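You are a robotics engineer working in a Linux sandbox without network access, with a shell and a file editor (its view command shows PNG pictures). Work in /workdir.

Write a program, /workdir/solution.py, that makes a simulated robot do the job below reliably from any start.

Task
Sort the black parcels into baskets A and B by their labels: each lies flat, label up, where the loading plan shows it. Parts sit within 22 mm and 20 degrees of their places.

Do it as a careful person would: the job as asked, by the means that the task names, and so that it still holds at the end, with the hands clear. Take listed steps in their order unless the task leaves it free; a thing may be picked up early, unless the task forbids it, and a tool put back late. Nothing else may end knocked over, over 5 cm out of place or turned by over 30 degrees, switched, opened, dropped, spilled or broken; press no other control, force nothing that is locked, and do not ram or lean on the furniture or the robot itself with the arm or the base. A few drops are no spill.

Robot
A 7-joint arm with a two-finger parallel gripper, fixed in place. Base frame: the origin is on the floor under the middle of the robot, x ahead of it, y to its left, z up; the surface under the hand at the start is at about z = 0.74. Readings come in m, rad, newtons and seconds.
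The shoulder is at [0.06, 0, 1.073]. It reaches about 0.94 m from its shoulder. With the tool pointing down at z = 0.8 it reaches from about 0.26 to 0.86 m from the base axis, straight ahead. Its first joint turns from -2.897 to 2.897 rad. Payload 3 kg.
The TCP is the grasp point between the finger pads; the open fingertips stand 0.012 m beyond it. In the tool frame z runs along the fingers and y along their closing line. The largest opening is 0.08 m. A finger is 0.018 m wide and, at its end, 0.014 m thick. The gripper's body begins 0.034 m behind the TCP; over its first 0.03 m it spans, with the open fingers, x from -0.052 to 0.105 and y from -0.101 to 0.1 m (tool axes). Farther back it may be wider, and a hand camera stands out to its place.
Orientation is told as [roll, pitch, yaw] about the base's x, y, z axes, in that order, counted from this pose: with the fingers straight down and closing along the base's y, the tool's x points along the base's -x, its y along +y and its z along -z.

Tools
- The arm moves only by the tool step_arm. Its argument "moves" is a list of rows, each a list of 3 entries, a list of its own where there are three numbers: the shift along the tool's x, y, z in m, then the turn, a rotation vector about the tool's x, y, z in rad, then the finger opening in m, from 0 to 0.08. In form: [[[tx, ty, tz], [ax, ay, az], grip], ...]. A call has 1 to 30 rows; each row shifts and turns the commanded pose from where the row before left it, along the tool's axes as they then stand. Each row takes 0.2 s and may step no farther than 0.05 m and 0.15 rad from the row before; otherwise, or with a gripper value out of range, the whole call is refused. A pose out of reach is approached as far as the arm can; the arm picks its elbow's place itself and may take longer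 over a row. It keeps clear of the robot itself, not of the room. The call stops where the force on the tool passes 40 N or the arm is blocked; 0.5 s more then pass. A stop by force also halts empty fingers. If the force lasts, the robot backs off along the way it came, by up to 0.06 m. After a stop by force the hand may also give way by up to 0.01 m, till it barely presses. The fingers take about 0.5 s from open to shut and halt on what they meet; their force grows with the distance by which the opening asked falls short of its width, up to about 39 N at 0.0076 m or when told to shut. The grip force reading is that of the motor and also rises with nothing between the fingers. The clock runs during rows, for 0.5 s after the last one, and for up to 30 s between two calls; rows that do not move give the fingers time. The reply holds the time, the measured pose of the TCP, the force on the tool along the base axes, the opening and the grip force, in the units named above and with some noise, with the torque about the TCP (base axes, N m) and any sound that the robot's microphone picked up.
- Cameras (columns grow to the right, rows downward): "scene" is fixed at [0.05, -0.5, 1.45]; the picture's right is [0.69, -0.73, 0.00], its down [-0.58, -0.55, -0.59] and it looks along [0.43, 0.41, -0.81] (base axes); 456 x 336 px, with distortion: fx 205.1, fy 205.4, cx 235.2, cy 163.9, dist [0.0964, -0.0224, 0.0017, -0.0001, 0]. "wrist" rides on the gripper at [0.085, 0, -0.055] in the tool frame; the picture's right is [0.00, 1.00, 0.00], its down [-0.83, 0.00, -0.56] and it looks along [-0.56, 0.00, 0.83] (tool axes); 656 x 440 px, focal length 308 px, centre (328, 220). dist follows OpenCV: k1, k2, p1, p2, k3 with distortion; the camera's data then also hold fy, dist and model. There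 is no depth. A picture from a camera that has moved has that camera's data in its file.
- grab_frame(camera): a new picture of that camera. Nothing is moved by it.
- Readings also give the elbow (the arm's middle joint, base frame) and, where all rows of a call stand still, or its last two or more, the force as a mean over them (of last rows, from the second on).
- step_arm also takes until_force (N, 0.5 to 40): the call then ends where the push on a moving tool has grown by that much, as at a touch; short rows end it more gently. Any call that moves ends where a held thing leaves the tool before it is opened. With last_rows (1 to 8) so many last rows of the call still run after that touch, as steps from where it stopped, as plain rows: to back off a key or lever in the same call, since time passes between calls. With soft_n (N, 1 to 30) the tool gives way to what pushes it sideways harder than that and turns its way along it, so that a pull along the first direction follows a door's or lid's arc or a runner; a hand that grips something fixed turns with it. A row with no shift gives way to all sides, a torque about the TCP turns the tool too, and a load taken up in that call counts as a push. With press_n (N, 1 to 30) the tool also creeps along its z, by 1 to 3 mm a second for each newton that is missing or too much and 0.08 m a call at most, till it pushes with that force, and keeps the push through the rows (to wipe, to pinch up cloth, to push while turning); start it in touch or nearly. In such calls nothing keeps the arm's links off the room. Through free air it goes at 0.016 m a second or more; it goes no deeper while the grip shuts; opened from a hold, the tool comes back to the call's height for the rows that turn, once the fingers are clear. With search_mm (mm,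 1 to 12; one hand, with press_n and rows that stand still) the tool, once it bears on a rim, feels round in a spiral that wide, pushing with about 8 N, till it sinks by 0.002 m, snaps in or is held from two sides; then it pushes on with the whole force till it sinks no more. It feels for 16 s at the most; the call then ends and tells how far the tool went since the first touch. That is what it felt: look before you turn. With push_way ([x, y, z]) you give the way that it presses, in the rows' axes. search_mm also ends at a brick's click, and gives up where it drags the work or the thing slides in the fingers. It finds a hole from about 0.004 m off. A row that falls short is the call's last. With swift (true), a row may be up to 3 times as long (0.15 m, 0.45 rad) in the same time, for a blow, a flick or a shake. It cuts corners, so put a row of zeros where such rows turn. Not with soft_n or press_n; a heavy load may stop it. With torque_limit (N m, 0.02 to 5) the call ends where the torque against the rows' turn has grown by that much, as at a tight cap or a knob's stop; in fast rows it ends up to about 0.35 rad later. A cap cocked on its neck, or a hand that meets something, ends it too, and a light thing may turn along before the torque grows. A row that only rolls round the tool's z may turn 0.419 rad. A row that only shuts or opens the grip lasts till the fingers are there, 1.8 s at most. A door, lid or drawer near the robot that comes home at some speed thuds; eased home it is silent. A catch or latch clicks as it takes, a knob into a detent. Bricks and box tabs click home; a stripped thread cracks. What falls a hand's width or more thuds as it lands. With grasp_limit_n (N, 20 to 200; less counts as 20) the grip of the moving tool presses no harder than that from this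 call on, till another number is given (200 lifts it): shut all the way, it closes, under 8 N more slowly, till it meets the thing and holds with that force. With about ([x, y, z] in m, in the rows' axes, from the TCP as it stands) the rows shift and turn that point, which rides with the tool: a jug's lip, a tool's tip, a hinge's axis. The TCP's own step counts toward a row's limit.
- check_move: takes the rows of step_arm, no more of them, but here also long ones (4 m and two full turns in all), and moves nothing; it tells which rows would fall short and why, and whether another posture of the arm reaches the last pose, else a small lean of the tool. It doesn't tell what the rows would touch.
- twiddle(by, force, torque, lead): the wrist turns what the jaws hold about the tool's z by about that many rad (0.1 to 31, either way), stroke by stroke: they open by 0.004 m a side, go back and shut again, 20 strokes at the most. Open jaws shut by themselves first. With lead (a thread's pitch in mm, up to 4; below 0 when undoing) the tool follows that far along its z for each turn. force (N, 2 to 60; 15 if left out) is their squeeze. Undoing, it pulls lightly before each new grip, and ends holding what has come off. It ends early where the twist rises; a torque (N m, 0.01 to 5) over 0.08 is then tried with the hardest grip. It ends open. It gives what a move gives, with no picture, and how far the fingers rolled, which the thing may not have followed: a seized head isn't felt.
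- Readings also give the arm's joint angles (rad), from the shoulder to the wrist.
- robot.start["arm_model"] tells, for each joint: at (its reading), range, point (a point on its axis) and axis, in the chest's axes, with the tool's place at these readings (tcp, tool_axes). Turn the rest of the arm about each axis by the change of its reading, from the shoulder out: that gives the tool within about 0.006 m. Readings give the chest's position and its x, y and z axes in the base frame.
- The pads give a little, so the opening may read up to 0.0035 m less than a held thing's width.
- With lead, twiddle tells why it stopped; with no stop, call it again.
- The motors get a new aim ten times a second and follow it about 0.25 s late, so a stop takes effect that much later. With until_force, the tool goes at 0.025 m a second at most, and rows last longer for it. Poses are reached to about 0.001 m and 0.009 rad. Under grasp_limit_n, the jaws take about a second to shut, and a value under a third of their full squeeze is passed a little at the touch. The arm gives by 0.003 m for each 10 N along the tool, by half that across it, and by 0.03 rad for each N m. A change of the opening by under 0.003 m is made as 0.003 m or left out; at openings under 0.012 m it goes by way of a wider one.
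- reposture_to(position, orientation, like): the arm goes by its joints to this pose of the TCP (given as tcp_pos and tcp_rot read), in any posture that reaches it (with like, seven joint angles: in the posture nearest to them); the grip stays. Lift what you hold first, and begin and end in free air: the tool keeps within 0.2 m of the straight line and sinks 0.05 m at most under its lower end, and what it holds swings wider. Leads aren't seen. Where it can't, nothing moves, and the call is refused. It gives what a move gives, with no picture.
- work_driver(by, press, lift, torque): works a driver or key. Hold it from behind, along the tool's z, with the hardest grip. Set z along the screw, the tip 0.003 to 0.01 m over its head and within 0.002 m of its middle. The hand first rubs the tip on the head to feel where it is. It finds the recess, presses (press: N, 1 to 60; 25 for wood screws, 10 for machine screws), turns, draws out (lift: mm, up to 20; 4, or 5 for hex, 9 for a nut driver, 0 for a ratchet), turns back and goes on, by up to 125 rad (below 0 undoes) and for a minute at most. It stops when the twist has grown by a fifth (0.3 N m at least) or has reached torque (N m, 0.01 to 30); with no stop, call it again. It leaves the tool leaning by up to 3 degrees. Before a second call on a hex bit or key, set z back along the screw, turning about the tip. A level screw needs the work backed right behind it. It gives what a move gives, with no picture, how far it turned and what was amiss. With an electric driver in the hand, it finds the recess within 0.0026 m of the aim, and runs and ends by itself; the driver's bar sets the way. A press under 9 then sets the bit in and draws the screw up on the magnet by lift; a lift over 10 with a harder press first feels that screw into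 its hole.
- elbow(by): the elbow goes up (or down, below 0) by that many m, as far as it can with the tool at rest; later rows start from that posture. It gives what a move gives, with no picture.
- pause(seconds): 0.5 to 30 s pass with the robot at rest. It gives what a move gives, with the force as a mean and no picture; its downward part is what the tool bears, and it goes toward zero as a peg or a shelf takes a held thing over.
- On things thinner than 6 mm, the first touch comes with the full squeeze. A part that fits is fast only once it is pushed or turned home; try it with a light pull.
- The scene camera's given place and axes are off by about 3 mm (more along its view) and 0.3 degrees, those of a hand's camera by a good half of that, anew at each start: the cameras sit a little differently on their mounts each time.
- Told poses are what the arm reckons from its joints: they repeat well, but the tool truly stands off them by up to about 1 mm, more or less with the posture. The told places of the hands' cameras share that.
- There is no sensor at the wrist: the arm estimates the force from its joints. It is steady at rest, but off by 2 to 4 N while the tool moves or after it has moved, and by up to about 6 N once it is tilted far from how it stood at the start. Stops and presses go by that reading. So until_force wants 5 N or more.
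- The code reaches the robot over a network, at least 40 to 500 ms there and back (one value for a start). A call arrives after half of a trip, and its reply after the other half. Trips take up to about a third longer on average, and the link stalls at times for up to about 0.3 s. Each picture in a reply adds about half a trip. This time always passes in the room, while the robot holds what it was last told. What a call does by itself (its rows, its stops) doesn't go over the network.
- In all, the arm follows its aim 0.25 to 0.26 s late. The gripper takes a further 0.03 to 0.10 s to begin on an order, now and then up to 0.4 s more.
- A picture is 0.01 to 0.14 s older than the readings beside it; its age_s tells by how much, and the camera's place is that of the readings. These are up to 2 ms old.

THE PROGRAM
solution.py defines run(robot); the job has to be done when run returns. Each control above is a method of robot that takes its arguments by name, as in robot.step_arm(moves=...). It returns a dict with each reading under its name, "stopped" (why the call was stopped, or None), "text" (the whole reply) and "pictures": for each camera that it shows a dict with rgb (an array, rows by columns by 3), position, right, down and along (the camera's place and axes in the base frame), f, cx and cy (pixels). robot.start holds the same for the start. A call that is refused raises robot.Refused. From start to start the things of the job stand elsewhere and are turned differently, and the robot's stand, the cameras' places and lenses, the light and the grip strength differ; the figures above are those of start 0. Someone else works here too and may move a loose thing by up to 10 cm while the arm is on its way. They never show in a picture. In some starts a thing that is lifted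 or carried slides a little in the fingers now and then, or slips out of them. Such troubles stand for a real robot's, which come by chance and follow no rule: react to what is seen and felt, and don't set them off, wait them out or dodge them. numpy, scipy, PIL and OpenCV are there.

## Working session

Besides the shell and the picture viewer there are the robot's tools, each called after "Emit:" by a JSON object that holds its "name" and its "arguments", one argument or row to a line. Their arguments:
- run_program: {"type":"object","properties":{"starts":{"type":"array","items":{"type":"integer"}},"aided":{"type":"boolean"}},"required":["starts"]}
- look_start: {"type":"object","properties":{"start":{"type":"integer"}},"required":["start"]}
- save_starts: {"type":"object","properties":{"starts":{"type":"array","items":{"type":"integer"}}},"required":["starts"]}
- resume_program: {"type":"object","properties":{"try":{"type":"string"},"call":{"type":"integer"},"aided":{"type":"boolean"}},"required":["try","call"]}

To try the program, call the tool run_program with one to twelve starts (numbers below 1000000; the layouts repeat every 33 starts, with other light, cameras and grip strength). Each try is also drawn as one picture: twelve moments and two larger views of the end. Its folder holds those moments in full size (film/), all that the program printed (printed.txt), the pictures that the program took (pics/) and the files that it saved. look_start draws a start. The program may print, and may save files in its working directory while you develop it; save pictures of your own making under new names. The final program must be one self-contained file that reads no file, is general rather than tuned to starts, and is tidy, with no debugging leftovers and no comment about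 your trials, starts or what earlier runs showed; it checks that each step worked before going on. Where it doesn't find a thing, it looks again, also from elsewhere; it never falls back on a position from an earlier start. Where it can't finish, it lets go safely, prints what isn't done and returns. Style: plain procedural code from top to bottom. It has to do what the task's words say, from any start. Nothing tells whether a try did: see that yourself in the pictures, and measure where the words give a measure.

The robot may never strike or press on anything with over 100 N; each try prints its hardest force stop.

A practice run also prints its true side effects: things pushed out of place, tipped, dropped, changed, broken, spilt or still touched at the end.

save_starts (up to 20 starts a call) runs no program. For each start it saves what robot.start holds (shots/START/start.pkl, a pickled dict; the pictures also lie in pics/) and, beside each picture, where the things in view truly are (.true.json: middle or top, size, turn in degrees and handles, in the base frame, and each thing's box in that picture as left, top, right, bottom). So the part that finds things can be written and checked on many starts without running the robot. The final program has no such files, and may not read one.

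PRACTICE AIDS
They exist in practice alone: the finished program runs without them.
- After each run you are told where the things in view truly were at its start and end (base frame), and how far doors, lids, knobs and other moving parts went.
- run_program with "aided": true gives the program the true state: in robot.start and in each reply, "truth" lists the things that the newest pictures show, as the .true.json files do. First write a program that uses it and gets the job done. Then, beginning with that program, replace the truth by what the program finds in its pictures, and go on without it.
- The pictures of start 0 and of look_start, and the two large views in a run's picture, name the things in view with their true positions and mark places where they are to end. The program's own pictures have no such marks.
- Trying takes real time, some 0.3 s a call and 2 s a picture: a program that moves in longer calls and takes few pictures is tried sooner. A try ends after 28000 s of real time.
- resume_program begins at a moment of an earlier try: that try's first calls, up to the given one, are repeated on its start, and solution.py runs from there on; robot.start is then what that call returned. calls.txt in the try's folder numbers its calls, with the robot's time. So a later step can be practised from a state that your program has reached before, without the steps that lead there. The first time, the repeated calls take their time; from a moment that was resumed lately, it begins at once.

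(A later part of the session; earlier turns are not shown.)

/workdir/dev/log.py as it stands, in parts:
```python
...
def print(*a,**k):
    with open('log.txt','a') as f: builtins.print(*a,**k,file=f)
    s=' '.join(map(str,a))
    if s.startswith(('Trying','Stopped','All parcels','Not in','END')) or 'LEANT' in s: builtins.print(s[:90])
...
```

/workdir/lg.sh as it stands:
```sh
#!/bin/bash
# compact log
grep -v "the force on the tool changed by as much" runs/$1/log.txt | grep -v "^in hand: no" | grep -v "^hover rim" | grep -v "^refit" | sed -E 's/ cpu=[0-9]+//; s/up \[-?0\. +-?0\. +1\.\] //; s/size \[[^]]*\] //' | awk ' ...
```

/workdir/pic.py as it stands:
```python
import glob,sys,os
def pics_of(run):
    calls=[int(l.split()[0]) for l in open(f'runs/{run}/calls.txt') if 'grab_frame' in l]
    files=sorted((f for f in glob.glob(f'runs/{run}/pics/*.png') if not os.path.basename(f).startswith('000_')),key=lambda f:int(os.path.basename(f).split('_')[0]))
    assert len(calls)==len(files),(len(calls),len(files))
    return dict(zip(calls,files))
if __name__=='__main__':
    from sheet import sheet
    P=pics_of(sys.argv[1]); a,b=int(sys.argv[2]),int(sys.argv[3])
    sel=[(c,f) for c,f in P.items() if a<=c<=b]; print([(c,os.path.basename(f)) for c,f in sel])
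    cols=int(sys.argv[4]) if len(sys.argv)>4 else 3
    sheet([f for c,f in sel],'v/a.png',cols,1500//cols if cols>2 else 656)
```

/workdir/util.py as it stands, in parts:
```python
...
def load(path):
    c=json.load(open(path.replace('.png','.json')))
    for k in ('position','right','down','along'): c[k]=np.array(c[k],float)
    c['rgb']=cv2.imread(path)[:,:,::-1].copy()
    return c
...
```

Emit:
{"name": "run_program", "arguments": {
  "starts": [67,69,70,74,75,77,78,79,80,81,82,83],
  "aided": false
}}

```text
start 67: the program ran to its end; ended at 1264 s after 828 calls; force stops 0; side effects: none; picture: runs/022_start67/film.png
truly, at the start (base frame, m): 
truly, at the end (base frame, m): route parcel middle [0.289, 0.557, 0.755], turned -45.0 degrees; route parcel middle [0.354, 0.493, 0.759], turned -44.0 degrees; route parcel middle [0.238, 0.508, 0.756], turned -45.0 degrees; route parcel middle [0.305, 0.442, 0.757], turned -45.0 degrees; route parcel middle [0.189, 0.46, 0.754], turned -45.0 degrees; route parcel middle [0.255, 0.393, 0.758], turned -44.0 degrees; route parcel middle [0.151, 0.421, 0.76], turned -45.0 degrees; route parcel middle [0.462, 0.382, 0.758], turned -45.0 degrees; route parcel middle [0.529, 0.317, 0.757], turned -44.0 degrees; route parcel middle [0.412, 0.335, 0.754], turned -45.0 degrees; route parcel middle [0.491, 0.279, 0.756], turned -44.0 degrees; route parcel middle [0.363, 0.286, 0.759], turned -44.0 degrees; route parcel middle [0.441, 0.233, 0.755], turned -45.0 degrees; double basket middle [0.34, 0.369, 0.785], turned -45.0 degrees; loading plan middle [0.623, 0.56, 0.873], turned -39.0 degrees
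truly, parts that move: brown mailer right inner wall turns from 90 (shut) to 0 (open) degrees: 0 at the start, 0 to 0 on the way, 0 at the end
Trying again: the parcel met something on its way down.
END # 828 n 13 worst [10.5  1.1]
All parcels are in their places.

start 69: the program ran to its end; ended at 2425 s after 1474 calls; force stops 7, the hardest at 43 N; side effects: none; picture: runs/022_start69/film.png
truly, at the start (base frame, m): route parcel middle [0.748, 0.073, 0.752], turned 97.0 degrees; route parcel middle [0.14, 0.541, 0.756], turned -39.0 degrees; route parcel middle [0.604, 0.105, 0.753], turned 17.0 degrees; route parcel middle [0.063, 0.752, 0.754], turned 65.0 degrees; route parcel middle [0.633, -0.06, 0.751], turned -107.0 degrees; route parcel middle [0.248, 0.728, 0.755], turned 1.0 degrees; route parcel middle [0.769, 0.301, 0.757], turned 38.0 degrees; route parcel middle [-0.007, 0.558, 0.755], turned 3.0 degrees; route parcel middle [0.05, 0.464, 0.754], turned -5.0 degrees; route parcel middle [0.689, 0.21, 0.75], turned 52.0 degrees; route parcel middle [0.087, 0.654, 0.753], turned 80.0 degrees; route parcel middle [0.197, 0.626, 0.755], turned -73.0 degrees; route parcel middle [0.535, 0.033, 0.752], turned 122.0 degrees; double basket middle [0.375, 0.332, 0.785], turned -45.0 degrees; loading plan middle [0.631, 0.585, 0.873], turned -46.0 degrees
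truly, at the end (base frame, m): route parcel middle [0.324, 0.52, 0.755], turned -45.0 degrees; route parcel middle [0.389, 0.455, 0.759], turned -44.0 degrees; route parcel middle [0.274, 0.471, 0.756], turned -45.0 degrees; route parcel middle [0.341, 0.404, 0.757], turned -45.0 degrees; route parcel middle [0.223, 0.422, 0.754], turned -45.0 degrees; route parcel middle [0.29, 0.354, 0.758], turned -44.0 degrees; route parcel middle [0.186, 0.382, 0.76], turned -45.0 degrees; route parcel middle [0.496, 0.347, 0.758], turned -44.0 degrees; route parcel middle [0.564, 0.281, 0.757], turned -44.0 degrees; route parcel middle [0.446, 0.297, 0.754], turned -45.0 degrees; route parcel middle [0.513, 0.232, 0.756], turned -45.0 degrees; route parcel middle [0.397, 0.248, 0.759], turned -44.0 degrees; route parcel middle [0.466, 0.181, 0.755], turned -45.0 degrees; double basket middle [0.375, 0.332, 0.785], turned -45.0 degrees; loading plan middle [0.631, 0.585, 0.873], turned -46.0 degrees
truly, parts that move: brown mailer right inner wall turns from 90 (shut) to 0 (open) degrees: 0 at the start, 0 to 0 on the way, 0 at the end
Trying again: the fingers met something on their way to a parcel.
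Trying again: the fingers met something on their way to a parcel.
Trying again: the fingers met something on their way to a parcel.
Trying again: the fingers met something on their way to a parcel.
Trying again: a move ended early (stopped in row 2: the force on the tool passed its limit
Trying again: a move ended early (stopped in row 17: the force on the tool passed its limi
Trying again: the fingers met something on their way to a parcel.
Trying again: the fingers met something on their way to a parcel.
Trying again: the fingers met something on their way to a parcel.
Trying again: a move ended early (short of its goal).
Trying again: a move ended early (short of its goal).
Trying again: a move ended early (short of its goal).
Trying again: the fingers met something on their way to a parcel.
Trying again: the fingers met something on their way to a parcel.
Trying again: the fingers met something on their way to a parcel.
Trying again: the fingers met something on their way to a parcel.
Trying again: the fingers met something on their way to a parcel.
Trying again: the fingers met something on their way to a parcel.
Trying again: the fingers met something on their way to a parcel.
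Trying again: the fingers met something on their way to a parcel.
Trying again: the fingers met something on their way to a parcel.
Trying again: the fingers met something on their way to a parcel.
Trying again: the fingers met something on their way to a parcel.
Trying again: the fingers met something on their way to a parcel.
Trying again: the fingers met something on their way to a parcel.
Trying again: the fingers met something on their way to a parcel.
Trying again: the fingers met something on their way to a parcel.
Trying again: the fingers met something on their way to a parcel.
Trying again: the fingers met something on their way to a parcel.
Trying again: the fingers met something on their way to a parcel.
Trying again: the fingers met something on their way to a parcel.
Trying again: the fingers met something on their way to a parcel.
Trying again: the fingers met something on their way to a parcel.
Trying again: the fingers met something on their way to a parcel.
Trying again: the fingers met something on their way to a parcel.
Trying again: the fingers met something on their way to a parcel.
END # 1474 n 13 worst [13.1  1.3]
All parcels are in their places.

start 70: the program ran to its end; ended at 1637 s after 1011 calls; force stops 0; side effects: none; picture: runs/022_start70/film.png
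truly, at the start (base frame, m): 
truly, at the end (base frame, m): route parcel middle [0.252, 0.592, 0.755], turned -45.0 degrees; route parcel middle [0.319, 0.523, 0.759], turned -45.0 degrees; route parcel middle [0.214, 0.553, 0.756], turned -45.0 degrees; route parcel middle [0.268, 0.476, 0.757], turned -45.0 degrees; route parcel middle [0.164, 0.506, 0.754], turned -45.0 degrees; route parcel middle [0.218, 0.427, 0.758], turned -45.0 degrees; route parcel middle [0.116, 0.454, 0.76], turned -44.0 degrees; route parcel middle [0.424, 0.419, 0.758], turned -45.0 degrees; route parcel middle [0.492, 0.353, 0.757], turned -44.0 degrees; route parcel middle [0.379, 0.369, 0.754], turned -45.0 degrees; route parcel middle [0.453, 0.314, 0.756], turned -44.0 degrees; route parcel middle [0.329, 0.321, 0.759], turned -44.0 degrees; route parcel middle [0.405, 0.265, 0.755], turned -45.0 degrees; double basket middle [0.304, 0.403, 0.785], turned -45.0 degrees; loading plan middle [0.504, 0.715, 0.873], turned -45.0 degrees
truly, parts that move: brown mailer right inner wall turns from 90 (shut) to 0 (open) degrees: 0 at the start, 0 to 0 on the way, 0 at the end
Trying again: a move ended early (stopped in row 9: the held thing left the tool; the comm
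Trying again: the parcel is no longer held as it was.
Trying again: a move ended early (stopped in row 18: the held thing left the tool; the com
Trying again: a move ended early (stopped in row 5: the held thing left the tool; the comm
Trying again: a move ended early (stopped in row 4: the held thing left the tool; the comm
Trying again: a move ended early (stopped in row 4: the held thing left the tool; the comm
Trying again: a parcel is not where it was.
END # 1011 n 13 worst [12.6  1.2]
All parcels are in their places.

start 74: the program ran to its end; ended at 1620 s after 898 calls; force stops 0; side effects: none; picture: runs/022_start74/film.png
truly, at the start (base frame, m): route parcel middle [0.833, 0.139, 0.752], turned 51.0 degrees; route parcel middle [0.141, 0.57, 0.756], turned -14.0 degrees; route parcel middle [0.623, 0.17, 0.753], turned 32.0 degrees; route parcel middle [0.123, 0.769, 0.754], turned 16.0 degrees; route parcel middle [0.624, 0.032, 0.751], turned -33.0 degrees; route parcel middle [0.321, 0.758, 0.755], turned -132.0 degrees; route parcel middle [0.776, 0.28, 0.757], turned 38.0 degrees; route parcel middle [-0.037, 0.612, 0.755], turned 124.0 degrees; route parcel middle [0.053, 0.522, 0.754], turned -94.0 degrees; route parcel middle [0.735, 0.072, 0.75], turned 107.0 degrees; route parcel middle [0.052, 0.662, 0.753], turned 37.0 degrees; route parcel middle [0.261, 0.655, 0.755], turned 134.0 degrees; route parcel middle [0.531, 0.077, 0.752], turned 43.0 degrees
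truly, at the end (base frame, m): route parcel middle [0.356, 0.555, 0.755], turned -45.0 degrees; route parcel middle [0.426, 0.489, 0.759], turned -44.0 degrees; route parcel middle [0.32, 0.516, 0.756], turned -44.0 degrees; route parcel middle [0.387, 0.45, 0.757], turned -45.0 degrees; route parcel middle [0.271, 0.467, 0.754], turned -45.0 degrees; route parcel middle [0.339, 0.399, 0.758], turned -45.0 degrees; route parcel middle [0.221, 0.416, 0.76], turned -45.0 degrees; route parcel middle [0.53, 0.38, 0.758], turned -45.0 degrees; route parcel middle [0.6, 0.316, 0.757], turned -44.0 degrees; route parcel middle [0.48, 0.329, 0.754], turned -43.0 degrees; route parcel middle [0.559, 0.281, 0.756], turned -44.0 degrees; route parcel middle [0.432, 0.283, 0.759], turned -44.0 degrees; route parcel middle [0.516, 0.23, 0.755], turned -45.0 degrees; double basket middle [0.41, 0.368, 0.785], turned -45.0 degrees; loading plan middle [0.585, 0.594, 0.873], turned -47.0 degrees
truly, parts that move: brown mailer right inner wall turns from 90 (shut) to 0 (open) degrees: 0 at the start, 0 to 0 on the way, 0 at the end
Trying again: the parcel met something on its way down.
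END # 898 n 13 worst [13.4  2.1]
All parcels are in their places.

start 75: the program ran to its end; ended at 1203 s after 721 calls; force stops 0; side effects: none; picture: runs/022_start75/film.png
truly, at the start (base frame, m): route parcel middle [0.587, -0.423, 0.752], turned -108.0 degrees; route parcel middle [0.43, 0.348, 0.756], turned 51.0 degrees; route parcel middle [0.562, -0.326, 0.753], turned -14.0 degrees; route parcel middle [0.603, 0.493, 0.754], turned -10.0 degrees; route parcel middle [0.337, -0.421, 0.751], turned -104.0 degrees; route parcel middle [0.764, 0.303, 0.755], turned -48.0 degrees; route parcel middle [0.666, -0.296, 0.757], turned -101.0 degrees; route parcel middle [0.334, 0.515, 0.755], turned -19.0 degrees; route parcel middle [0.326, 0.318, 0.754], turned 132.0 degrees; route parcel middle [0.488, -0.457, 0.75], turned 127.0 degrees; route parcel middle [0.459, 0.472, 0.753], turned -15.0 degrees; route parcel middle [0.627, 0.319, 0.755], turned -150.0 degrees; route parcel middle [0.304, -0.283, 0.752], turned 105.0 degrees
truly, at the end (base frame, m): route parcel middle [0.547, 0.182, 0.755], turned -90.0 degrees; route parcel middle [0.549, 0.096, 0.759], turned -90.0 degrees; route parcel middle [0.48, 0.188, 0.756], turned -90.0 degrees; route parcel middle [0.495, 0.096, 0.757], turned -90.0 degrees; route parcel middle [0.41, 0.188, 0.754], turned -90.0 degrees; route parcel middle [0.427, 0.095, 0.758], turned -91.0 degrees; route parcel middle [0.355, 0.19, 0.76], turned -90.0 degrees; route parcel middle [0.546, -0.056, 0.758], turned -90.0 degrees; route parcel middle [0.549, -0.15, 0.757], turned -89.0 degrees; route parcel middle [0.495, -0.057, 0.754], turned -90.0 degrees; route parcel middle [0.496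, -0.148, 0.756], turned -90.0 degrees; route parcel middle [0.425, -0.056, 0.759], turned -90.0 degrees; route parcel middle [0.426, -0.149, 0.755], turned -90.0 degrees; double basket middle [0.451, 0.02, 0.785], turned -90.0 degrees; loading plan middle [0.782, 0.012, 0.873], turned -86.0 degrees
truly, parts that move: brown mailer right inner wall turns from 90 (shut) to 0 (open) degrees: 0 at the start, 0 to 0 on the way, 0 at the end; brown mailer right front ear turns from 90 (shut) to 0 (open) degrees: -0 at the start, -0 to -0 on the way, -0 at the end
Trying again: a parcel is not where it was.
END # 721 n 13 worst [12.9  1.1]
All parcels are in their places.

start 77: the program ran to its end; ended at 2701 s after 1730 calls; force stops 1, the hardest at 90 N; side effects: none; picture: runs/022_start77/film.png
truly, at the start (base frame, m): 
truly, at the end (base frame, m): route parcel middle [0.545, 0.041, 0.755], turned -89.0 degrees; route parcel middle [0.546, -0.055, 0.759], turned -89.0 degrees; route parcel middle [0.448, -0.372, 0.753], turned -1.0 degrees; route parcel middle [0.477, -0.055, 0.757], turned -89.0 degrees; route parcel middle [0.406, 0.039, 0.754], turned -89.0 degrees; route parcel middle [0.405, -0.057, 0.758], turned -88.0 degrees; route parcel middle [0.352, 0.035, 0.76], turned -89.0 degrees; route parcel middle [0.546, -0.206, 0.758], turned -90.0 degrees; route parcel middle [0.549, -0.302, 0.757], turned -89.0 degrees; route parcel middle [0.493, -0.204, 0.754], turned -90.0 degrees; route parcel middle [0.498, -0.299, 0.756], turned -88.0 degrees; route parcel middle [0.423, -0.208, 0.759], turned -90.0 degrees; route parcel middle [0.43, -0.303, 0.755], turned -89.0 degrees; double basket middle [0.453, -0.13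, 0.785], turned -89.0 degrees; loading plan middle [0.782, -0.167, 0.873], turned -85.0 degrees
truly, parts that move: brown mailer right inner wall turns from 90 (shut) to 0 (open) degrees: 0 at the start, 0 to 0 on the way, 0 at the end; brown mailer right lid wing turns from 90 (shut) to 0 (open) degrees: 0 at the start, 0 to 0 on the way, 0 at the end
Trying again: a move ended early (stopped in row 6: the held thing left the tool; the comm
Trying again: a parcel is not where it was.
Trying again: a move ended early (stopped in row 5: the held thing left the tool; the comm
Trying again: the parcel is no longer held as it was.
Trying again: the hand has no clear way.
Trying again: a parcel is not where it was.
Trying again: a parcel is not where it was.
Trying again: a parcel is not where it was.
Trying again: a parcel is not where it was.
Trying again: the hand has no clear way.
Trying again: the hand has no clear way.
Trying again: a parcel is not where it was.
Trying again: a parcel is not where it was.
Trying again: the hand has no clear way.
Trying again: a parcel is not where it was.
Trying again: a move ended early (stopped in row 5: the force on the tool passed its limit
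Trying again: a parcel is not where it was.
Trying again: a parcel is not where it was.
Trying again: the hand has no clear way.
Trying again: a move ended early (stopped in row 4: the held thing left the tool; the comm
Trying again: a parcel is not where it was.
END # 1730 n 12 worst [14.   1.1]
Not in place: A3.

start 78: the program ran to its end; ended at 2193 s after 1340 calls; force stops 0; side effects: none; picture: runs/022_start78/film.png
truly, at the start (base frame, m): 
truly, at the end (base frame, m): 
truly, parts that move: brown mailer right inner wall turns from 90 (shut) to 0 (open) degrees: 0 at the start, 0 to 0 on the way, 0 at the end
Trying again: a parcel is not where it was.
Trying again: the fingers met something on their way to a parcel.
Trying again: the fingers met something on their way to a parcel.
END # 1340 n 12 worst [11.6  1.2]
Not in place: A3.

start 79: the program ran to its end; ended at 1203 s after 829 calls; force stops 0; side effects: none; picture: runs/022_start79/film.png
truly, at the start (base frame, m): 
truly, at the end (base frame, m): route parcel middle [0.324, 0.522, 0.755], turned -45.0 degrees; route parcel middle [0.389, 0.454, 0.759], turned -44.0 degrees; route parcel middle [0.274, 0.471, 0.756], turned -45.0 degrees; route parcel middle [0.34, 0.405, 0.757], turned -45.0 degrees; route parcel middle [0.223, 0.424, 0.754], turned -46.0 degrees; route parcel middle [0.288, 0.356, 0.758], turned -44.0 degrees; route parcel middle [0.185, 0.385, 0.76], turned -45.0 degrees; route parcel middle [0.497, 0.349, 0.758], turned -45.0 degrees; route parcel middle [0.564, 0.281, 0.757], turned -44.0 degrees; route parcel middle [0.46, 0.31, 0.754], turned -45.0 degrees; route parcel middle [0.523, 0.245,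 0.756], turned -44.0 degrees; route parcel middle [0.408, 0.261, 0.759], turned -45.0 degrees; route parcel middle [0.475, 0.195, 0.755], turned -45.0 degrees; double basket middle [0.375, 0.332, 0.785], turned -45.0 degrees; loading plan middle [0.584, 0.531, 0.873], turned -51.0 degrees
truly, parts that move: brown mailer right inner wall turns from 90 (shut) to 0 (open) degrees: 0 at the start, 0 to 0 on the way, 0 at the end
END # 829 n 13 worst [12.9  0.9]
All parcels are in their places.

start 80: the program ran to its end; ended at 1342 s after 750 calls; force stops 0; side effects: none; picture: runs/022_start80/film.png
truly, at the start (base frame, m): 
truly, at the end (base frame, m): route parcel middle [0.555, -0.217, 0.755], turned -135.0 degrees; route parcel middle [0.489, -0.284, 0.759], turned -135.0 degrees; route parcel middle [0.507, -0.169, 0.756], turned -135.0 degrees; route parcel middle [0.439, -0.235, 0.757], turned -135.0 degrees; route parcel middle [0.458, -0.12, 0.754], turned -135.0 degrees; route parcel middle [0.39, -0.185, 0.758], turned -134.0 degrees; route parcel middle [0.419, -0.08, 0.76], turned -135.0 degrees; route parcel middle [0.381, -0.391, 0.758], turned -135.0 degrees; route parcel middle [0.317, -0.46, 0.757], turned -134.0 degrees; route parcel middle [0.346, -0.351, 0.754], turned -135.0 degrees; route parcel middle [0.278, -0.419, 0.756], turned -134.0 degrees; route parcel middle [0.296, -0.304, 0.759], turned -135.0 degrees; route parcel middle [0.229, -0.371, 0.755], turned -135.0 degrees; double basket middle [0.368, -0.269, 0.785], turned -135.0 degrees; loading plan middle [0.591, -0.539, 0.873], turned -133.0 degrees
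Trying again: a parcel is not where it was.
END # 750 n 13 worst [12.4  1.5]
All parcels are in their places.

start 81: the program ran to its end; ended at 1334 s after 725 calls; force stops 0; side effects: none; picture: runs/022_start81/film.png
truly, at the start (base frame, m): route parcel middle [0.708, -0.414, 0.752], turned 90.0 degrees; route parcel middle [0.425, 0.27, 0.756], turned -80.0 degrees; route parcel middle [0.378, -0.317, 0.753], turned -6.0 degrees; route parcel middle [0.68, 0.476, 0.754], turned 72.0 degrees; route parcel middle [0.427, -0.521, 0.751], turned -65.0 degrees; route parcel middle [0.649, 0.352, 0.755], turned -168.0 degrees; route parcel middle [0.654, -0.317, 0.757], turned -175.0 degrees; route parcel middle [0.328, 0.448, 0.755], turned 29.0 degrees; route parcel middle [0.34, 0.33, 0.754], turned 4.0 degrees; route parcel middle [0.555, -0.389, 0.75], turned -79.0 degrees; route parcel middle [0.523, 0.423, 0.753], turned -9.0 degrees; route parcel middle [0.501, 0.313, 0.755], turned -94.0 degrees; route parcel middle [0.352, -0.379, 0.752], turned -176.0 degrees
truly, at the end (base frame, m): route parcel middle [0.545, 0.135, 0.755], turned -90.0 degrees; route parcel middle [0.547, 0.044, 0.759], turned -90.0 degrees; route parcel middle [0.475, 0.136, 0.756], turned -90.0 degrees; route parcel middle [0.493, 0.045, 0.757], turned -90.0 degrees; route parcel middle [0.408, 0.136, 0.754], turned -90.0 degrees; route parcel middle [0.422, 0.043, 0.758], turned -90.0 degrees; route parcel middle [0.355, 0.136, 0.76], turned -90.0 degrees; route parcel middle [0.544, -0.109, 0.758], turned -90.0 degrees; route parcel middle [0.546, -0.201, 0.757], turned -89.0 degrees; route parcel middle [0.491, -0.107, 0.754], turned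 -90.0 degrees; route parcel middle [0.477, -0.201, 0.756], turned -90.0 degrees; route parcel middle [0.422, -0.108, 0.759], turned -90.0 degrees; route parcel middle [0.408, -0.194, 0.755], turned -89.0 degrees; double basket middle [0.45, -0.03, 0.785], turned -90.0 degrees; loading plan middle [0.72, 0.057, 0.873], turned -91.0 degrees
truly, parts that move: brown mailer right inner wall turns from 90 (shut) to 0 (open) degrees: 0 at the start, 0 to 0 on the way, 0 at the end; brown mailer right lid wing turns from 90 (shut) to 0 (open) degrees: 0 at the start, 0 to 0 on the way, 0 at the end
Trying again: a parcel is not where it was.
END # 725 n 13 worst [12.3  0.9]
All parcels are in their places.

start 82: the program ran to its end; ended at 1169 s after 760 calls; force stops 0; side effects: none; picture: runs/022_start82/film.png
truly, at the start (base frame, m): route parcel middle [0.552, -0.614, 0.752], turned 58.0 degrees; route parcel middle [0.444, 0.179, 0.756], turned -103.0 degrees; route parcel middle [0.442, -0.458, 0.753], turned -32.0 degrees; route parcel middle [0.622, 0.235, 0.754], turned -111.0 degrees; route parcel middle [0.327, -0.582, 0.751], turned 150.0 degrees; route parcel middle [0.723, 0.149, 0.755], turned 10.0 degrees; route parcel middle [0.564, -0.482, 0.757], turned -97.0 degrees; route parcel middle [0.353, 0.335, 0.755], turned 35.0 degrees; route parcel middle [0.338, 0.203, 0.754], turned 76.0 degrees; route parcel middle [0.447, -0.561, 0.75], turned 37.0 degrees; route parcel middle [0.496, 0.277, 0.753], turned -21.0 degrees; route parcel middle [0.532, 0.166, 0.755], turned 68.0 degrees; route parcel middle [0.327, -0.465, 0.752], turned -25.0 degrees; double basket middle [0.45, -0.13, 0.785], turned -90.0 degrees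; loading plan middle [0.739, -0.205, 0.873], turned -97.0 degrees
truly, at the end (base frame, m): route parcel middle [0.545, 0.037, 0.755], turned -90.0 degrees; route parcel middle [0.549, -0.053, 0.759], turned -89.0 degrees; route parcel middle [0.476, 0.04, 0.756], turned -90.0 degrees; route parcel middle [0.475, -0.055, 0.757], turned -90.0 degrees; route parcel middle [0.407, 0.039, 0.754], turned -90.0 degrees; route parcel middle [0.407, -0.056, 0.758], turned -90.0 degrees; route parcel middle [0.352, 0.037, 0.76], turned -90.0 degrees; route parcel middle [0.544, -0.206, 0.758], turned -89.0 degrees; route parcel middle [0.547, -0.301, 0.757], turned -89.0 degrees; route parcel middle [0.491, -0.207, 0.754], turned -90.0 degrees; route parcel middle [0.493, -0.302, 0.756], turned -89.0 degrees; route parcel middle [0.424, -0.208, 0.759], turned -90.0 degrees; route parcel middle [0.425, -0.302, 0.755], turned -90.0 degrees; double basket middle [0.45, -0.13, 0.785], turned -90.0 degrees; loading plan middle [0.739, -0.205, 0.873], turned -97.0 degrees
truly, parts that move: brown mailer right inner wall turns from 90 (shut) to 0 (open) degrees: 0 at the start, 0 to 0 on the way, 0 at the end; brown mailer right lid wing turns from 90 (shut) to 0 (open) degrees: 0 at the start, 0 to 0 on the way, 0 at the end
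END # 760 n 13 worst [12.2  1.4]
All parcels are in their places.

start 83: the program ran to its end; ended at 1658 s after 1011 calls; force stops 0; side effects: order label tipped; order label was pushed out of place; picture: runs/022_start83/film.png
truly, at the start (base frame, m): route parcel middle [0.725, 0.187, 0.752], turned -34.0 degrees; route parcel middle [0.099, 0.573, 0.756], turned -158.0 degrees; route parcel middle [0.604, 0.162, 0.753], turned 43.0 degrees; route parcel middle [0.105, 0.764, 0.754], turned -129.0 degrees; route parcel middle [0.564, 0.013, 0.751], turned -85.0 degrees; route parcel middle [0.274, 0.774, 0.755], turned -124.0 degrees; route parcel middle [0.765, 0.381, 0.757], turned 133.0 degrees; route parcel middle [-0.083, 0.632, 0.755], turned -57.0 degrees; route parcel middle [0.028, 0.484, 0.754], turned -11.0 degrees; route parcel middle [0.653, 0.072, 0.75], turned 48.0 degrees; route parcel middle [0.029, 0.628, 0.753], turned 40.0 degrees; route parcel middle [0.148, 0.687, 0.755], turned -78.0 degrees; route parcel middle [0.486, 0.08, 0.752], turned 55.0 degrees; double basket middle [0.339, 0.368, 0.785], turned -45.0 degrees; loading plan middle [0.524, 0.63, 0.873], turned -57.0 degrees
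truly, at the end (base frame, m): route parcel middle [0.285, 0.555, 0.755], turned -45.0 degrees; route parcel middle [0.353, 0.489, 0.759], turned -44.0 degrees; route parcel middle [0.249, 0.516, 0.756], turned -44.0 degrees; route parcel middle [0.314, 0.45, 0.757], turned -45.0 degrees; route parcel middle [0.2, 0.469, 0.754], turned -45.0 degrees; route parcel middle [0.267, 0.402, 0.758], turned -45.0 degrees; route parcel middle [0.152, 0.418, 0.76], turned -45.0 degrees; route parcel middle [0.46, 0.38, 0.758], turned -45.0 degrees; route parcel middle [0.527, 0.315, 0.757], turned -44.0 degrees; route parcel middle [0.411, 0.332, 0.754], turned -45.0 degrees; route parcel middle [0.487, 0.277, 0.756], turned -44.0 degrees; route parcel middle [0.363, 0.284, 0.759], turned -44.0 degrees; route parcel middle [0.442, 0.229, 0.755], turned -45.0 degrees; double basket middle [0.34, 0.368, 0.785], turned -45.0 degrees; loading plan middle [0.524, 0.63, 0.873], turned -57.0 degrees
truly, parts that move: brown mailer right inner wall turns from 90 (shut) to 0 (open) degrees: 0 at the start, 0 to 0 on the way, 0 at the end
Trying again: a move ended early (stopped in row 4: the held thing left the tool; the comm
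Trying again: a move ended early (short of its goal).
Trying again: the parcel is no longer held as it was.
Trying again: a move ended early (stopped in row 5: the held thing left the tool; the comm
Trying again: the fingers met something on their way to a parcel.
Trying again: a move ended early (stopped in row 4: the held thing left the tool; the comm
END # 1011 n 13 worst [10.3  0.9]
All parcels are in their places.
```

```bash
cd /workdir && ./lg.sh 022_start77 175 | grep -v "^in hand\|drift\|^unwind\|short:" | awk '/ push /{next} {print}' | sed -n 1,140p
```

```text
basket [  0.4493  -0.1307 -90.0347] [-1.  -0.9  3.7  1.1  0.2  0.1] 1.0 tags 2.07
   merits 0.69 0.68 blob [280.   9. 752.] [ 0.  0. -1.] [66. 36. 24.] 3.0 0.94
   merits 0.63 0.59 blob [-458.    7.  753.] [ 0.  0. -1.] [74. 35. 27.] 2.9 0.87
   merits 0.02 -0.01 blob [-136.  250.  759.] [0. 1. 0.] [66. 38. 25.] 2.1 0.27
   merits 0.15 0.18 blob [-104.  349.  753.] [ 0.  0. -1.] [66. 37. 27.] 1.4 0.38
== #45 t=57 n=14 stow A7 [307. 208. 756.] yaw 70 | [(307, 208, 756, -110, 0), (-169, -27, 759, -180, 0)]
== #89 t=137 n=14 stow B1 [-471. -115.  755.] yaw -15 | [(-471, -115, 756, 165, 0), (76, 26, 759, -180, 0)]
== #131 t=201 n=14 stow B3 [446.  22. 751.] yaw -97 | [(446, 22, 756, 83, 0), (75, 23, 759, -180, 0)]
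== #170 t=260 n=14 carry B2 [-325. -145.  755.] yaw 11 | [(-345, -149, 759, -169, 18), (-415, -113, 759, -139, 18)]
== #192 t=291 n=14 stow B2 [-400. -102.  754.] yaw 42 | [(-400, -102, 756, 42, 0), (170, 27, 759, 0, 0)]
== #233 t=358 n=14 carry A2 [-299.  -31.  756.] yaw 46 | [(-313, -45, 759, -134, 48), (-389, -89, 759, -134, 48)]
== #258 t=397 n=14 stow A2 [-374.  -75.  756.] yaw 46 | [(-374, -75, 756, 46, 0), (-75, 27, 759, 0, 0)]
== #300 t=463 n=14 stow A6 [-289.  274.  755.] yaw 133 | [(-289, 274, 756, 133, 0), (-75, -26, 759, 0, 0)]
   #312 stopped: stopped in row 6: the held thing left the tool; the commanded pose is now the measured one [0.7024, 0.1433, 0.8705] [-0.3, 1.1, 0.6]
Trying again: a move ended early (stopped in row 6: the held thing left the tool; the commanded pose is now the measured one).
== #324 t=497 n=13 stow A6 [-280.  280.  755.] yaw 100 | [(-280, 280, 756, 100, 0), (-75, -26, 759, 0, 0)]
== #365 t=558 n=13 stow A4 [-390.  118.  754.] yaw 64 | [(-390, 118, 756, 64, 0), (-75, 27, 759, 0, 0)]
== #393 t=596 n=13 carry None [-458.    8.  753.] yaw -111 up [ 0.  0. -1.] | [(-450, 28, 759, 69, 45), (-427, -30, 798, 69, -45)]
== #417 t=638 n=13 carry None [-424.  -25.  777.] yaw -154 up [-1.  0.  0.] | [(-422, -20, 798, -112, -45), (-383, -70, 759, -112, 45)]
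== #441 t=681 n=13 stow B4 [-374.  -51.  754.] yaw -113 | [(-374, -51, 756, -113, 0), (170, 27, 759, 0, 0)]
Trying again: a parcel is not where it was.
== #457 t=700 n=13 stow B4 [-431.  -34.  753.] yaw -113 | [(-431, -34, 756, -113, 0), (170, 27, 759, 0, 0)]
== #497 t=767 n=13 carry B5 [-293.   97.  755.] yaw 6 | [(-302, 96, 756, 6, 0), (-383, 94, 756, 36, 0)]
== #520 t=801 n=13 stow B5 [-375.   99.  755.] yaw 36 | [(-375, 99, 756, -144, 0), (76, -27, 759, -180, 0)]
== #544 t=839 n=13 carry None [280.   8. 752.] yaw 84 up [ 0.  0. -1.] | [(280, 8, 759, -6, 35), (-375, 0, 759, 114, 35)]
   #555 stopped: stopped in row 5: the held thing left the tool; the commanded pose is now the measured one [0.4584, -0.4092, 0.9005] [-0.4, 1.0, -0.1]
Trying again: a move ended early (stopped in row 5: the held thing left the tool; the commanded pose is now the measured one).
Trying again: the parcel is no longer held as it was.
   merits 0.28 0.25 blob [246.  -2. 759.] [0. 1. 0.] [66. 38. 27.] 2.7 0.68
== #587 t=892 n=13 drag None [246.  -2. 759.] yaw -92 up [0. 1. 0.] | [(252, -2, 793, 180, -32), (313, 33, 793, 180, -32)]
Trying again: the hand has no clear way.
   merits 0.36 0.35 blob [241.  -6. 754.] [ 0.  0. -1.] [66. 38. 27.] 3.0 0.79
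== #628 t=968 n=13 drag None [241.  -6. 754.] yaw -91 up [ 0.  0. -1.] | [(249, -6, 782, 0, 39), (284, -6, 782, 0, 39)]
Trying again: a parcel is not where it was.
   merits 0.37 0.36 blob [241.  -5. 753.] [ 0.  0. -1.] [67. 38. 27.] 2.7 0.79
== #652 t=1008 n=13 drag None [241.  -5. 753.] yaw 89 up [ 0.  0. -1.] | [(249, -5, 782, 0, 39), (284, -5, 782, 0, 39)]
Trying again: a parcel is not where it was.
   merits 0.37 0.37 blob [241.  -6. 753.] [ 0.  0. -1.] [66. 38. 27.] 2.4 0.78
== #676 t=1049 n=13 drag None [241.  -6. 753.] yaw 90 up [ 0.  0. -1.] | [(248, -53, 782, 0, 39), (283, -53, 782, 0, 39)]
Trying again: a parcel is not where it was.
   merits 0.33 0.32 blob [241.  -7. 754.] [ 0.  0. -1.] [67. 38. 27.] 2.1 0.77
== #700 t=1090 n=13 drag None [241.  -7. 754.] yaw 88 up [ 0.  0. -1.] | [(249, -54, 782, 0, 39), (284, -54, 782, 0, 39)]
Trying again: a parcel is not where it was.
   merits 0.32 0.34 blob [245.  -8. 759.] [0. 1. 0.] [66. 38. 28.] 1.8 0.77
== #724 t=1130 n=13 drag None [245.  -8. 759.] yaw -92 up [0. 1. 0.] | [(252, -55, 793, 180, -32), (435, -6, 793, 180, -32)]
Trying again: the hand has no clear way.
   merits 0.32 0.29 blob [246.  -9. 759.] [0. 1. 0.] [66. 38. 28.] 1.7 0.76
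== #765 t=1195 n=13 drag None [246.  -9. 759.] yaw -90 up [0. 1. 0.] | [(252, -56, 793, -180, -32), (435, -7, 793, -180, -32)]
Trying again: the hand has no clear way.
   merits 0.34 0.3 blob [246.  -9. 759.] [0. 1. 0.] [66. 38. 28.] 1.8 0.77
== #806 t=1261 n=13 drag None [246.  -9. 759.] yaw -92 up [0. 1. 0.] | [(252, -69, 793, 0, 32), (435, -20, 793, 0, 32)]
Trying again: a parcel is not where it was.
   merits 0.32 0.3 blob [241.  -7. 754.] [ 0.  0. -1.] [66. 37. 27.] 1.5 0.78
== #830 t=1298 n=13 drag None [241.  -7. 754.] yaw 90 up [ 0.  0. -1.] | [(249, 40, 782, 0, 39), (284, 40, 782, 0, 39)]
Trying again: a parcel is not where it was.
   merits 0.3 0.19 blob [242.  -1. 753.] [ 0.  0. -1.] [66. 38. 27.] 1.7 0.62
== #875 t=1368 n=13 drag None [242.  -1. 753.] yaw -94 up [ 0.  0. -1.] | [(248, 47, 782, 180, -32), (309, 82, 782, 180, -32)]
Trying again: the hand has no clear way.
   merits 0.17 0.27 blob [-71.  29. 765.] [-0.03  0.72  0.69] [67. 38. 27.] 1.8 0.62
== #935 t=1466 n=13 drag None [-71.  29. 765.] yaw -2 up [-0.03  0.72  0.69] | [(-71, 29, 796, 180, 0), (-90, 24, 796, 180, 0)]
replan
   merits 0.3 0.21 blob [242.  -1. 753.] [ 0.  0. -1.] [66. 38. 27.] 1.7 0.63
== #1020 t=1602 n=13 drag None [242.  -1. 753.] yaw -93 up [ 0.  0. -1.] | [(249, 46, 782, 0, 39), (310, 81, 782, 0, 39)]
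Trying again: a parcel is not where it was.
   merits 0.3 0.23 blob [242.   0. 753.] [ 0.  0. -1.] [66. 38. 27.] 1.7 0.62
== #1067 t=1681 n=13 drag None [242.   0. 753.] yaw -93 up [ 0.  0. -1.] | [(248, 0, 782, -180, -32), (309, 35, 782, -180, -32)]
   #1075 stopped: stopped in row 5: the force on the tool passed its limit at 90 N (the readings are from after the stop); the commanded pose is now the measured one [0.4478, 
Trying again: a move ended early (stopped in row 5: the force on the tool passed its limit at 90 N (the readings are from after the stop); the commanded pose is now the measur
   merits 0.12 0.11 blob [247. -21. 773.] [-1.  0.  0.] [66. 38. 27.] 1.3 0.78
== #1096 t=1745 n=13 carry None [247. -21. 773.] yaw 179 up [-1.  0.  0.] | [(247, -21, 790, -1, 48), (-375, 25, 790, 89, 48)]
Trying again: a parcel is not where it was.
   merits 0.3 0.22 blob [242.  -8. 753.] [ 0.  0. -1.] [66. 37. 27.] 1.7 0.63
== #1154 t=1833 n=13 drag None [242.  -8. 753.] yaw -93 up [ 0.  0. -1.] | [(251, 39, 782, -1, 39), (312, 74, 782, -1, 39)]
Trying again: a parcel is not where it was.
== #1267 t=2004 n=12 drag B6 [336. -96. 753.] yaw 91 | [(336, -96, 777, 149, 0), (371, -96, 777, 149, 0)]
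   merits 0.25 0.2 blob [245. -17. 759.] [0. 1. 0.] [66. 38. 28.] 1.4 0.72
== #1292 t=2043 n=13 stow B6 [371. -96. 753.] yaw 91 | [(371, -96, 756, 91, 0), (170, -26, 759, 0, 0)]
== #1317 t=2084 n=13 drag None [245. -18. 759.] yaw -94 up [0. 1. 0.] | [(251, -18, 793, 179, -32), (371, -18, 793, 179, -32)]
Trying again: the hand has no clear way.
== #1433 t=2258 n=12 drag A1 [400. 279. 752.] yaw -171 | [(399, 273, 779, 74, -32), (335, 209, 779, 74, -32)]
   merits 0.11 0.07 blob [249.  -6. 759.] [0. 1. 0.] [66. 38. 24.] 1.7 0.56
== #1458 t=2298 n=13 stow A1 [337. 215. 752.] yaw -172 | [(337, 215, 756, 8, 0), (-170, 26, 759, -180, 0)]
   #1469 stopped: stopped in row 4: the held thing left the tool; the commanded pose is now the measured one [0.6741, -0.4618, 0.8707] [-1.3, 1.4, -2.5]
Trying again: a move ended early (stopped in row 4: the held thing left the tool; the commanded pose is now the measured one).
== #1485 t=2328 n=13 carry A1 [309. 178. 752.] yaw 135 | [(323, 164, 759, 135, -30), (389, 86, 759, 135, -30)]
== #1507 t=2359 n=13 stow A1 [376. 100. 752.] yaw 135 | [(376, 100, 756, -45, 0), (-170, 26, 759, -180, 0)]
== #1550 t=2431 n=13 stow A5 [ 440. -133.  751.] yaw 48 | [(440, -133, 756, -132, 0), (-170, -19, 759, -180, 0)]
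== #1588 t=2491 n=13 drag None [248.  -6. 759.] yaw -91 up [0. 1. 0.] | [(255, -6, 793, -1, 32), (375, -6, 793, -1, 32)]
Trying again: a parcel is not where it was.
== #1700 t=2658 n=12 check
== #1725 t=2694 n=12 check
END # 1730 n 12 worst [14.   1.1]
Not in place: A3.
```

```bash
cd /workdir && python3 pic.py 022_start77 545 640 5
```

```text
[(547, '599_wrist.png'), (565, '617_wrist.png'), (568, '621_wrist.png'), (571, '624_wrist.png'), (574, '627_wrist.png'), (577, '630_wrist.png'), (580, '633_wrist.png'), (591, '644_wrist.png'), (597, '651_wrist.png'), (600, '654_wrist.png'), (603, '657_wrist.png'), (606, '660_wrist.png'), (609, '663_wrist.png'), (612, '666_wrist.png'), (615, '669_wrist.png'), (618, '672_wrist.png'), (621, '675_wrist.png'), (624, '678_wrist.png'), (627, '681_wrist.png'), (631, '686_wrist.png'), (636, '691_wrist.png'), (639, '694_wrist.png')]
```

View /workdir/v/a.png

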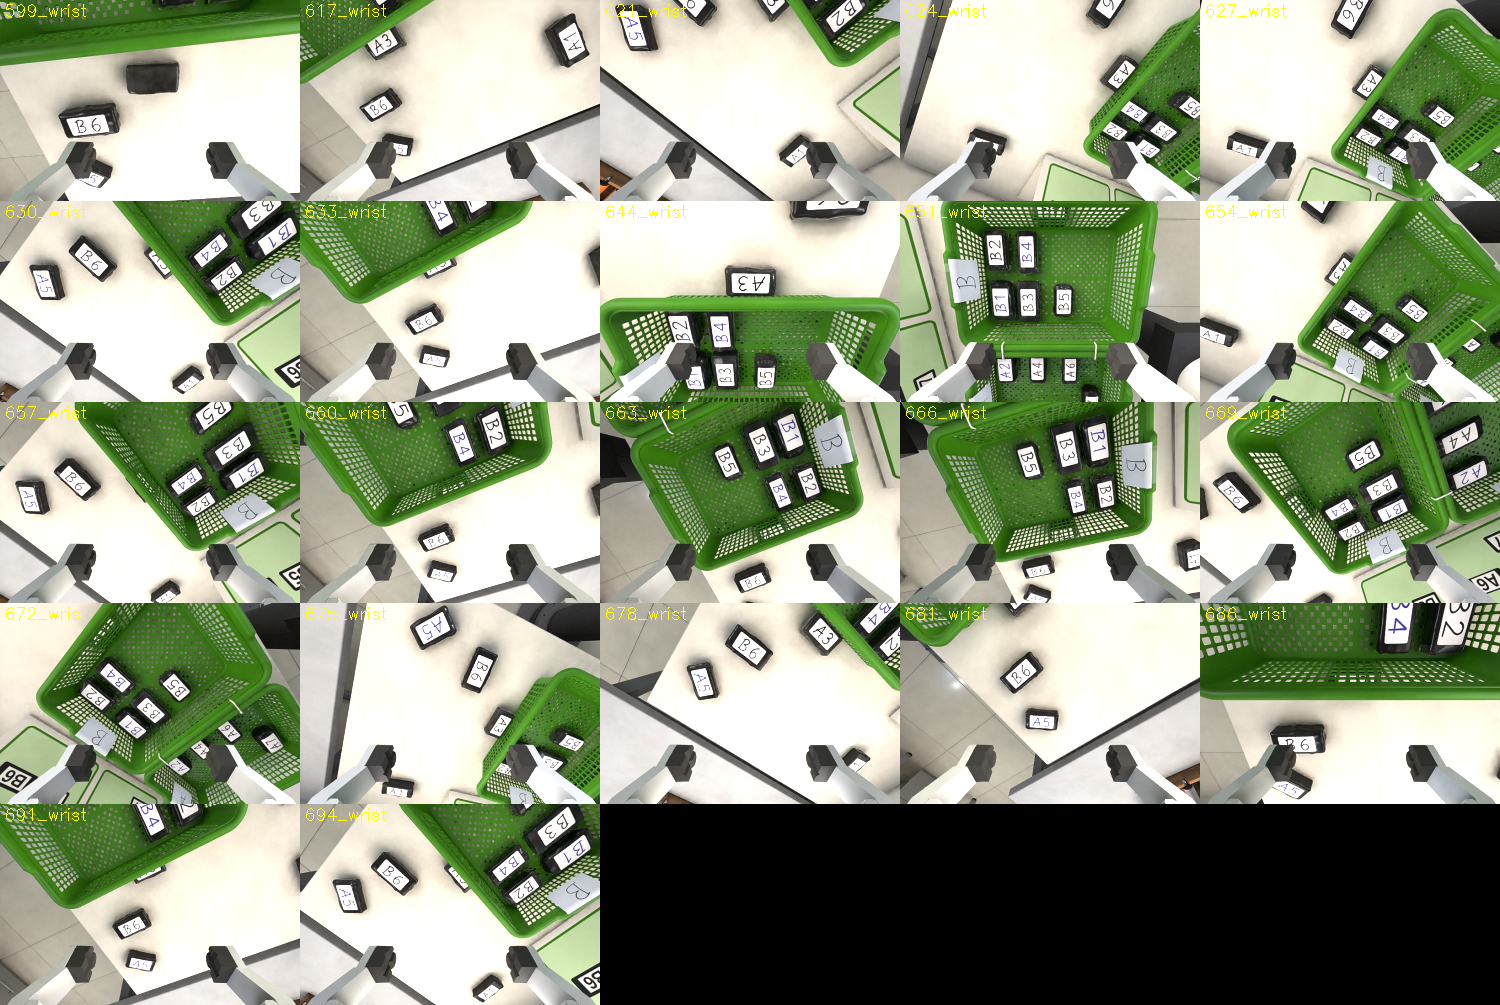

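```bash
cd /workdir && cat > jt.py <<'EOF'
"""jt.py run from to: hand poses in the basket frame"""
import pickle,sys,numpy as np
from scipy.spatial.transform import Rotation
from types import SimpleNamespace
np.set_printoptions(suppress=True,linewidth=200,precision=2)
run,a,b=sys.argv[1],int(sys.argv[2]),int(sys.argv[3])
B=pickle.load(open(f'runs/{run}/states.pkl','rb'))[0]['basket']; c,s=np.cos(np.radians(B[2])),np.sin(np.radians(B[2]))
for n,t,p,r,j,o in pickle.load(open(f'runs/{run}/joints.pkl','rb')):
    if a<=n<=b:
        A=Rotation.from_euler('xyz',r).as_matrix()@np.diag([-1,1,-1]); d=np.array(p[:2])-B[:2]
        print(n,round(t,1),(np.r_[d@[c,s],d@[-s,c],p[2]]*1e3).round().astype(int),'yaw',round((np.degrees(np.arctan2(A[1,1],A[0,1]))-90-B[2]+180)%360-180),'tilt',round(np.degrees(np.arctan2(A[2,0],-A[2,2]))),np.array(j),o)
EOF
python3 jt.py 022_start77 1068 1078; grep "#1075" runs/022_start77/log.txt; sed -n 1068,1077p runs/022_start77/calls.txt | tr '\n' ';'; echo; echo ==== 78;  ./lg.sh 022_start78 150 | grep -v "^in hand\|drift\|^unwind\|short:" | awk '/ push /{next} {print}' | cut -c1-150 | head -70
```

```text
1069 1707.4 [225  14 874] yaw 167 tilt 10 [-0.51  0.27 -0.19  2.32 -0.21  0.49 -1.85] 0.08
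1070 1708.7 [217   0 868] yaw -180 tilt 10 [-0.55  0.24 -0.17  2.4  -0.25  0.39 -2.06] 0.08
1072 1712.9 [217   0 868] yaw 180 tilt 10 [-0.55  0.24 -0.17  2.4  -0.25  0.4  -2.06] 0.0004
1074 1716.2 [248  -2 950] yaw -179 tilt -32 [-0.76  0.38 -0.14  1.85  0.38  1.4  -2.66] 0.0004
1075 1717.8 [249  -1 832] yaw -179 tilt -32 [-0.77  0.59 -0.12  1.86  0.43  1.2  -2.74] 0.0004
1076 1718.7 [248  -1 832] yaw -178 tilt -32 [-0.77  0.59 -0.12  1.86  0.43  1.2  -2.74] 0.0004
1077 1719.9 [249  -1 832] yaw -178 tilt -32 [-0.77  0.59 -0.12  1.86  0.43  1.2  -2.74] 0.08
   #1075 stopped: stopped in row 5: the force on the tool passed its limit at 90 N (the readings are from after the stop); the commanded pose is now the measured one [0.4478, -0.3801, 0.8315] [-0.7, -0.4, 0.7]
1068 1700.8 s check_move;1069 1707.4 s step_arm;1070 1708.7 s step_arm;1071 1708.8 s grab_frame;1072 1712.9 s step_arm;1073 1713.1 s check_move;1074 1716.2 s step_arm;1075 1717.8 s step_arm;1076 1718.7 s step_arm;1077 1719.9 s step_arm;
==== 78
basket [  0.3383   0.3684 -45.052 ] [ 0.1 -0.4  4.3 -0.6  0.8 -0.9] 1.0 tags 2.05
   merits 0.53 0.5 blob [-455.   -1.  753.] [ 0.  0. -1.] [64. 36. 27.] 2.0 0.81
   merits -0.16 -0.03 blob [-152.  391.  807.] [-0.57 -0.31 -0.76] [65. 37. 27.] 1.5 0.55
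== #141 t=216 n=12 stow A2 [-324.  -23.  755.] yaw 20 | [(-324, -23, 756, 20, 0), (-75, 27, 759, 0, 0)]
   merits -0.14 -0.06 blob [-153.  398.  808.] [-0.5  -0.1   0.86] [74. 36. 27.] 1.6 0.39
== #408 t=649 n=12 stow A6 [-303.  180.  755.] yaw -96 | [(-301, 200, 756, -96, 0), (-95, -27, 759, 0, 0)]
== #474 t=765 n=12 stow B1 [-500. -101.  755.] yaw -40 | [(-500, -101, 756, 140, 0), (75, 26, 759, -180, 0)]
== #540 t=874 n=12 stow B2 [-322. -120.  754.] yaw 41 | [(-322, -120, 756, 41, 0), (170, 27, 759, 0, 0)]
Trying again: a parcel is not where it was.
== #557 t=898 n=12 stow B2 [-414. -105.  754.] yaw 39 | [(-414, -105, 756, 39, 0), (170, 27, 759, 0, 0)]
== #623 t=1007 n=12 stow A1 [465. 194. 752.] yaw -3 | [(465, 194, 756, 177, 0), (-170, 26, 759, -180, 0)]
   merits 0.07 0.08 blob [117. 207. 772.] [-1.  0.  0.] [64. 37. 27.] 1.6 0.82
   merits 0.02 -0.01 blob [ 92. 187. 759.] [0. 1. 0.] [75. 37. 27.] 1.6 0.45
== #690 t=1115 n=12 stow B3 [423.  29. 751.] yaw -175 | [(423, 29, 756, 5, 0), (75, 23, 759, -180, 0)]
== #753 t=1224 n=12 carry None [-455.   -0.  753.] yaw 109 up [ 0.  0. -1.] | [(-449, -15, 759, -71, 45), (-424, -44, 788, -101, -45)]
   merits 0.16 0.16 blob [-428.  -49.  772.] [-1.  0.  0.] [64. 37. 27.] 3.0 0.6
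== #785 t=1282 n=12 carry None [-428.  -49.  772.] yaw -96 up [-1.  0.  0.] | [(-429, -54, 788, 84, -45), (-423, -34, 759, 84, 45)]
== #818 t=1339 n=12 stow B4 [-425.  -44.  754.] yaw -95 | [(-425, -44, 756, -95, 0), (170, 27, 759, 0, 0)]
== #881 t=1442 n=12 carry A7 [368. 207. 756.] yaw 63 | [(368, 207, 756, 153, 0), (375, 75, 756, 153, 0)]
== #912 t=1489 n=12 carry A7 [370.  78. 769.] yaw 65 up [0.18 0.16 0.97] | [(370, 78, 778, 66, 0), (375, 75, 773, 66, 0)]
replan
== #917 t=1497 n=12 stow A7 [375.  75. 756.] yaw 62 | [(375, 75, 756, -118, 0), (-170, -27, 759, -180, 0)]
Trying again: the fingers met something on their way to a parcel.
== #937 t=1530 n=12 stow A7 [374.  74. 756.] yaw 62 | [(374, 74, 756, -118, 0), (-170, -27, 759, -180, 0)]
Trying again: the fingers met something on their way to a parcel.
== #958 t=1567 n=12 stow A7 [374.  74. 756.] yaw 62 | [(379, 83, 756, -118, 0), (-160, -27, 759, -180, 0)]
== #1024 t=1677 n=12 stow A5 [ 424. -102.  751.] yaw -128 | [(424, -102, 756, 52, 0), (-170, -27, 759, -180, 0)]
== #1086 t=1778 n=12 carry B5 [-310.   86.  755.] yaw -118 | [(-310, 86, 756, -28, 0), (-375, 0, 756, -58, 0)]
== #1119 t=1836 n=12 stow B5 [-376.   -1.  755.] yaw -148 | [(-376, -1, 756, 32, 0), (75, -27, 759, -180, 0)]
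== #1181 t=1933 n=12 carry A4 [-486.  136.  753.] yaw 92 | [(-486, 146, 759, -88, 18), (-375, 35, 759, -88, 18)]
== #1213 t=1984 n=12 stow A4 [-376.   25.  753.] yaw 93 | [(-376, 25, 756, 93, 0), (-75, 27, 759, 0, 0)]
== #1250 t=2044 n=12 drag B6 [ 303. -127.  752.] yaw 94 | [(303, -127, 777, 165, 0), (371, -108, 777, 165, 0)]
== #1274 t=2082 n=12 stow B6 [ 371. -108.  752.] yaw 94 | [(371, -108, 756, 94, 0), (170, -26, 759, 0, 0)]
== #1310 t=2141 n=12 check
   merits 0.09 0.12 blob [  8. 218. 758.] [0. 1. 0.] [64. 36. 27.] 1.5 0.73
== #1335 t=2184 n=12 check
END # 1340 n 12 worst [11.6  1.2]
Not in place: A3.
```

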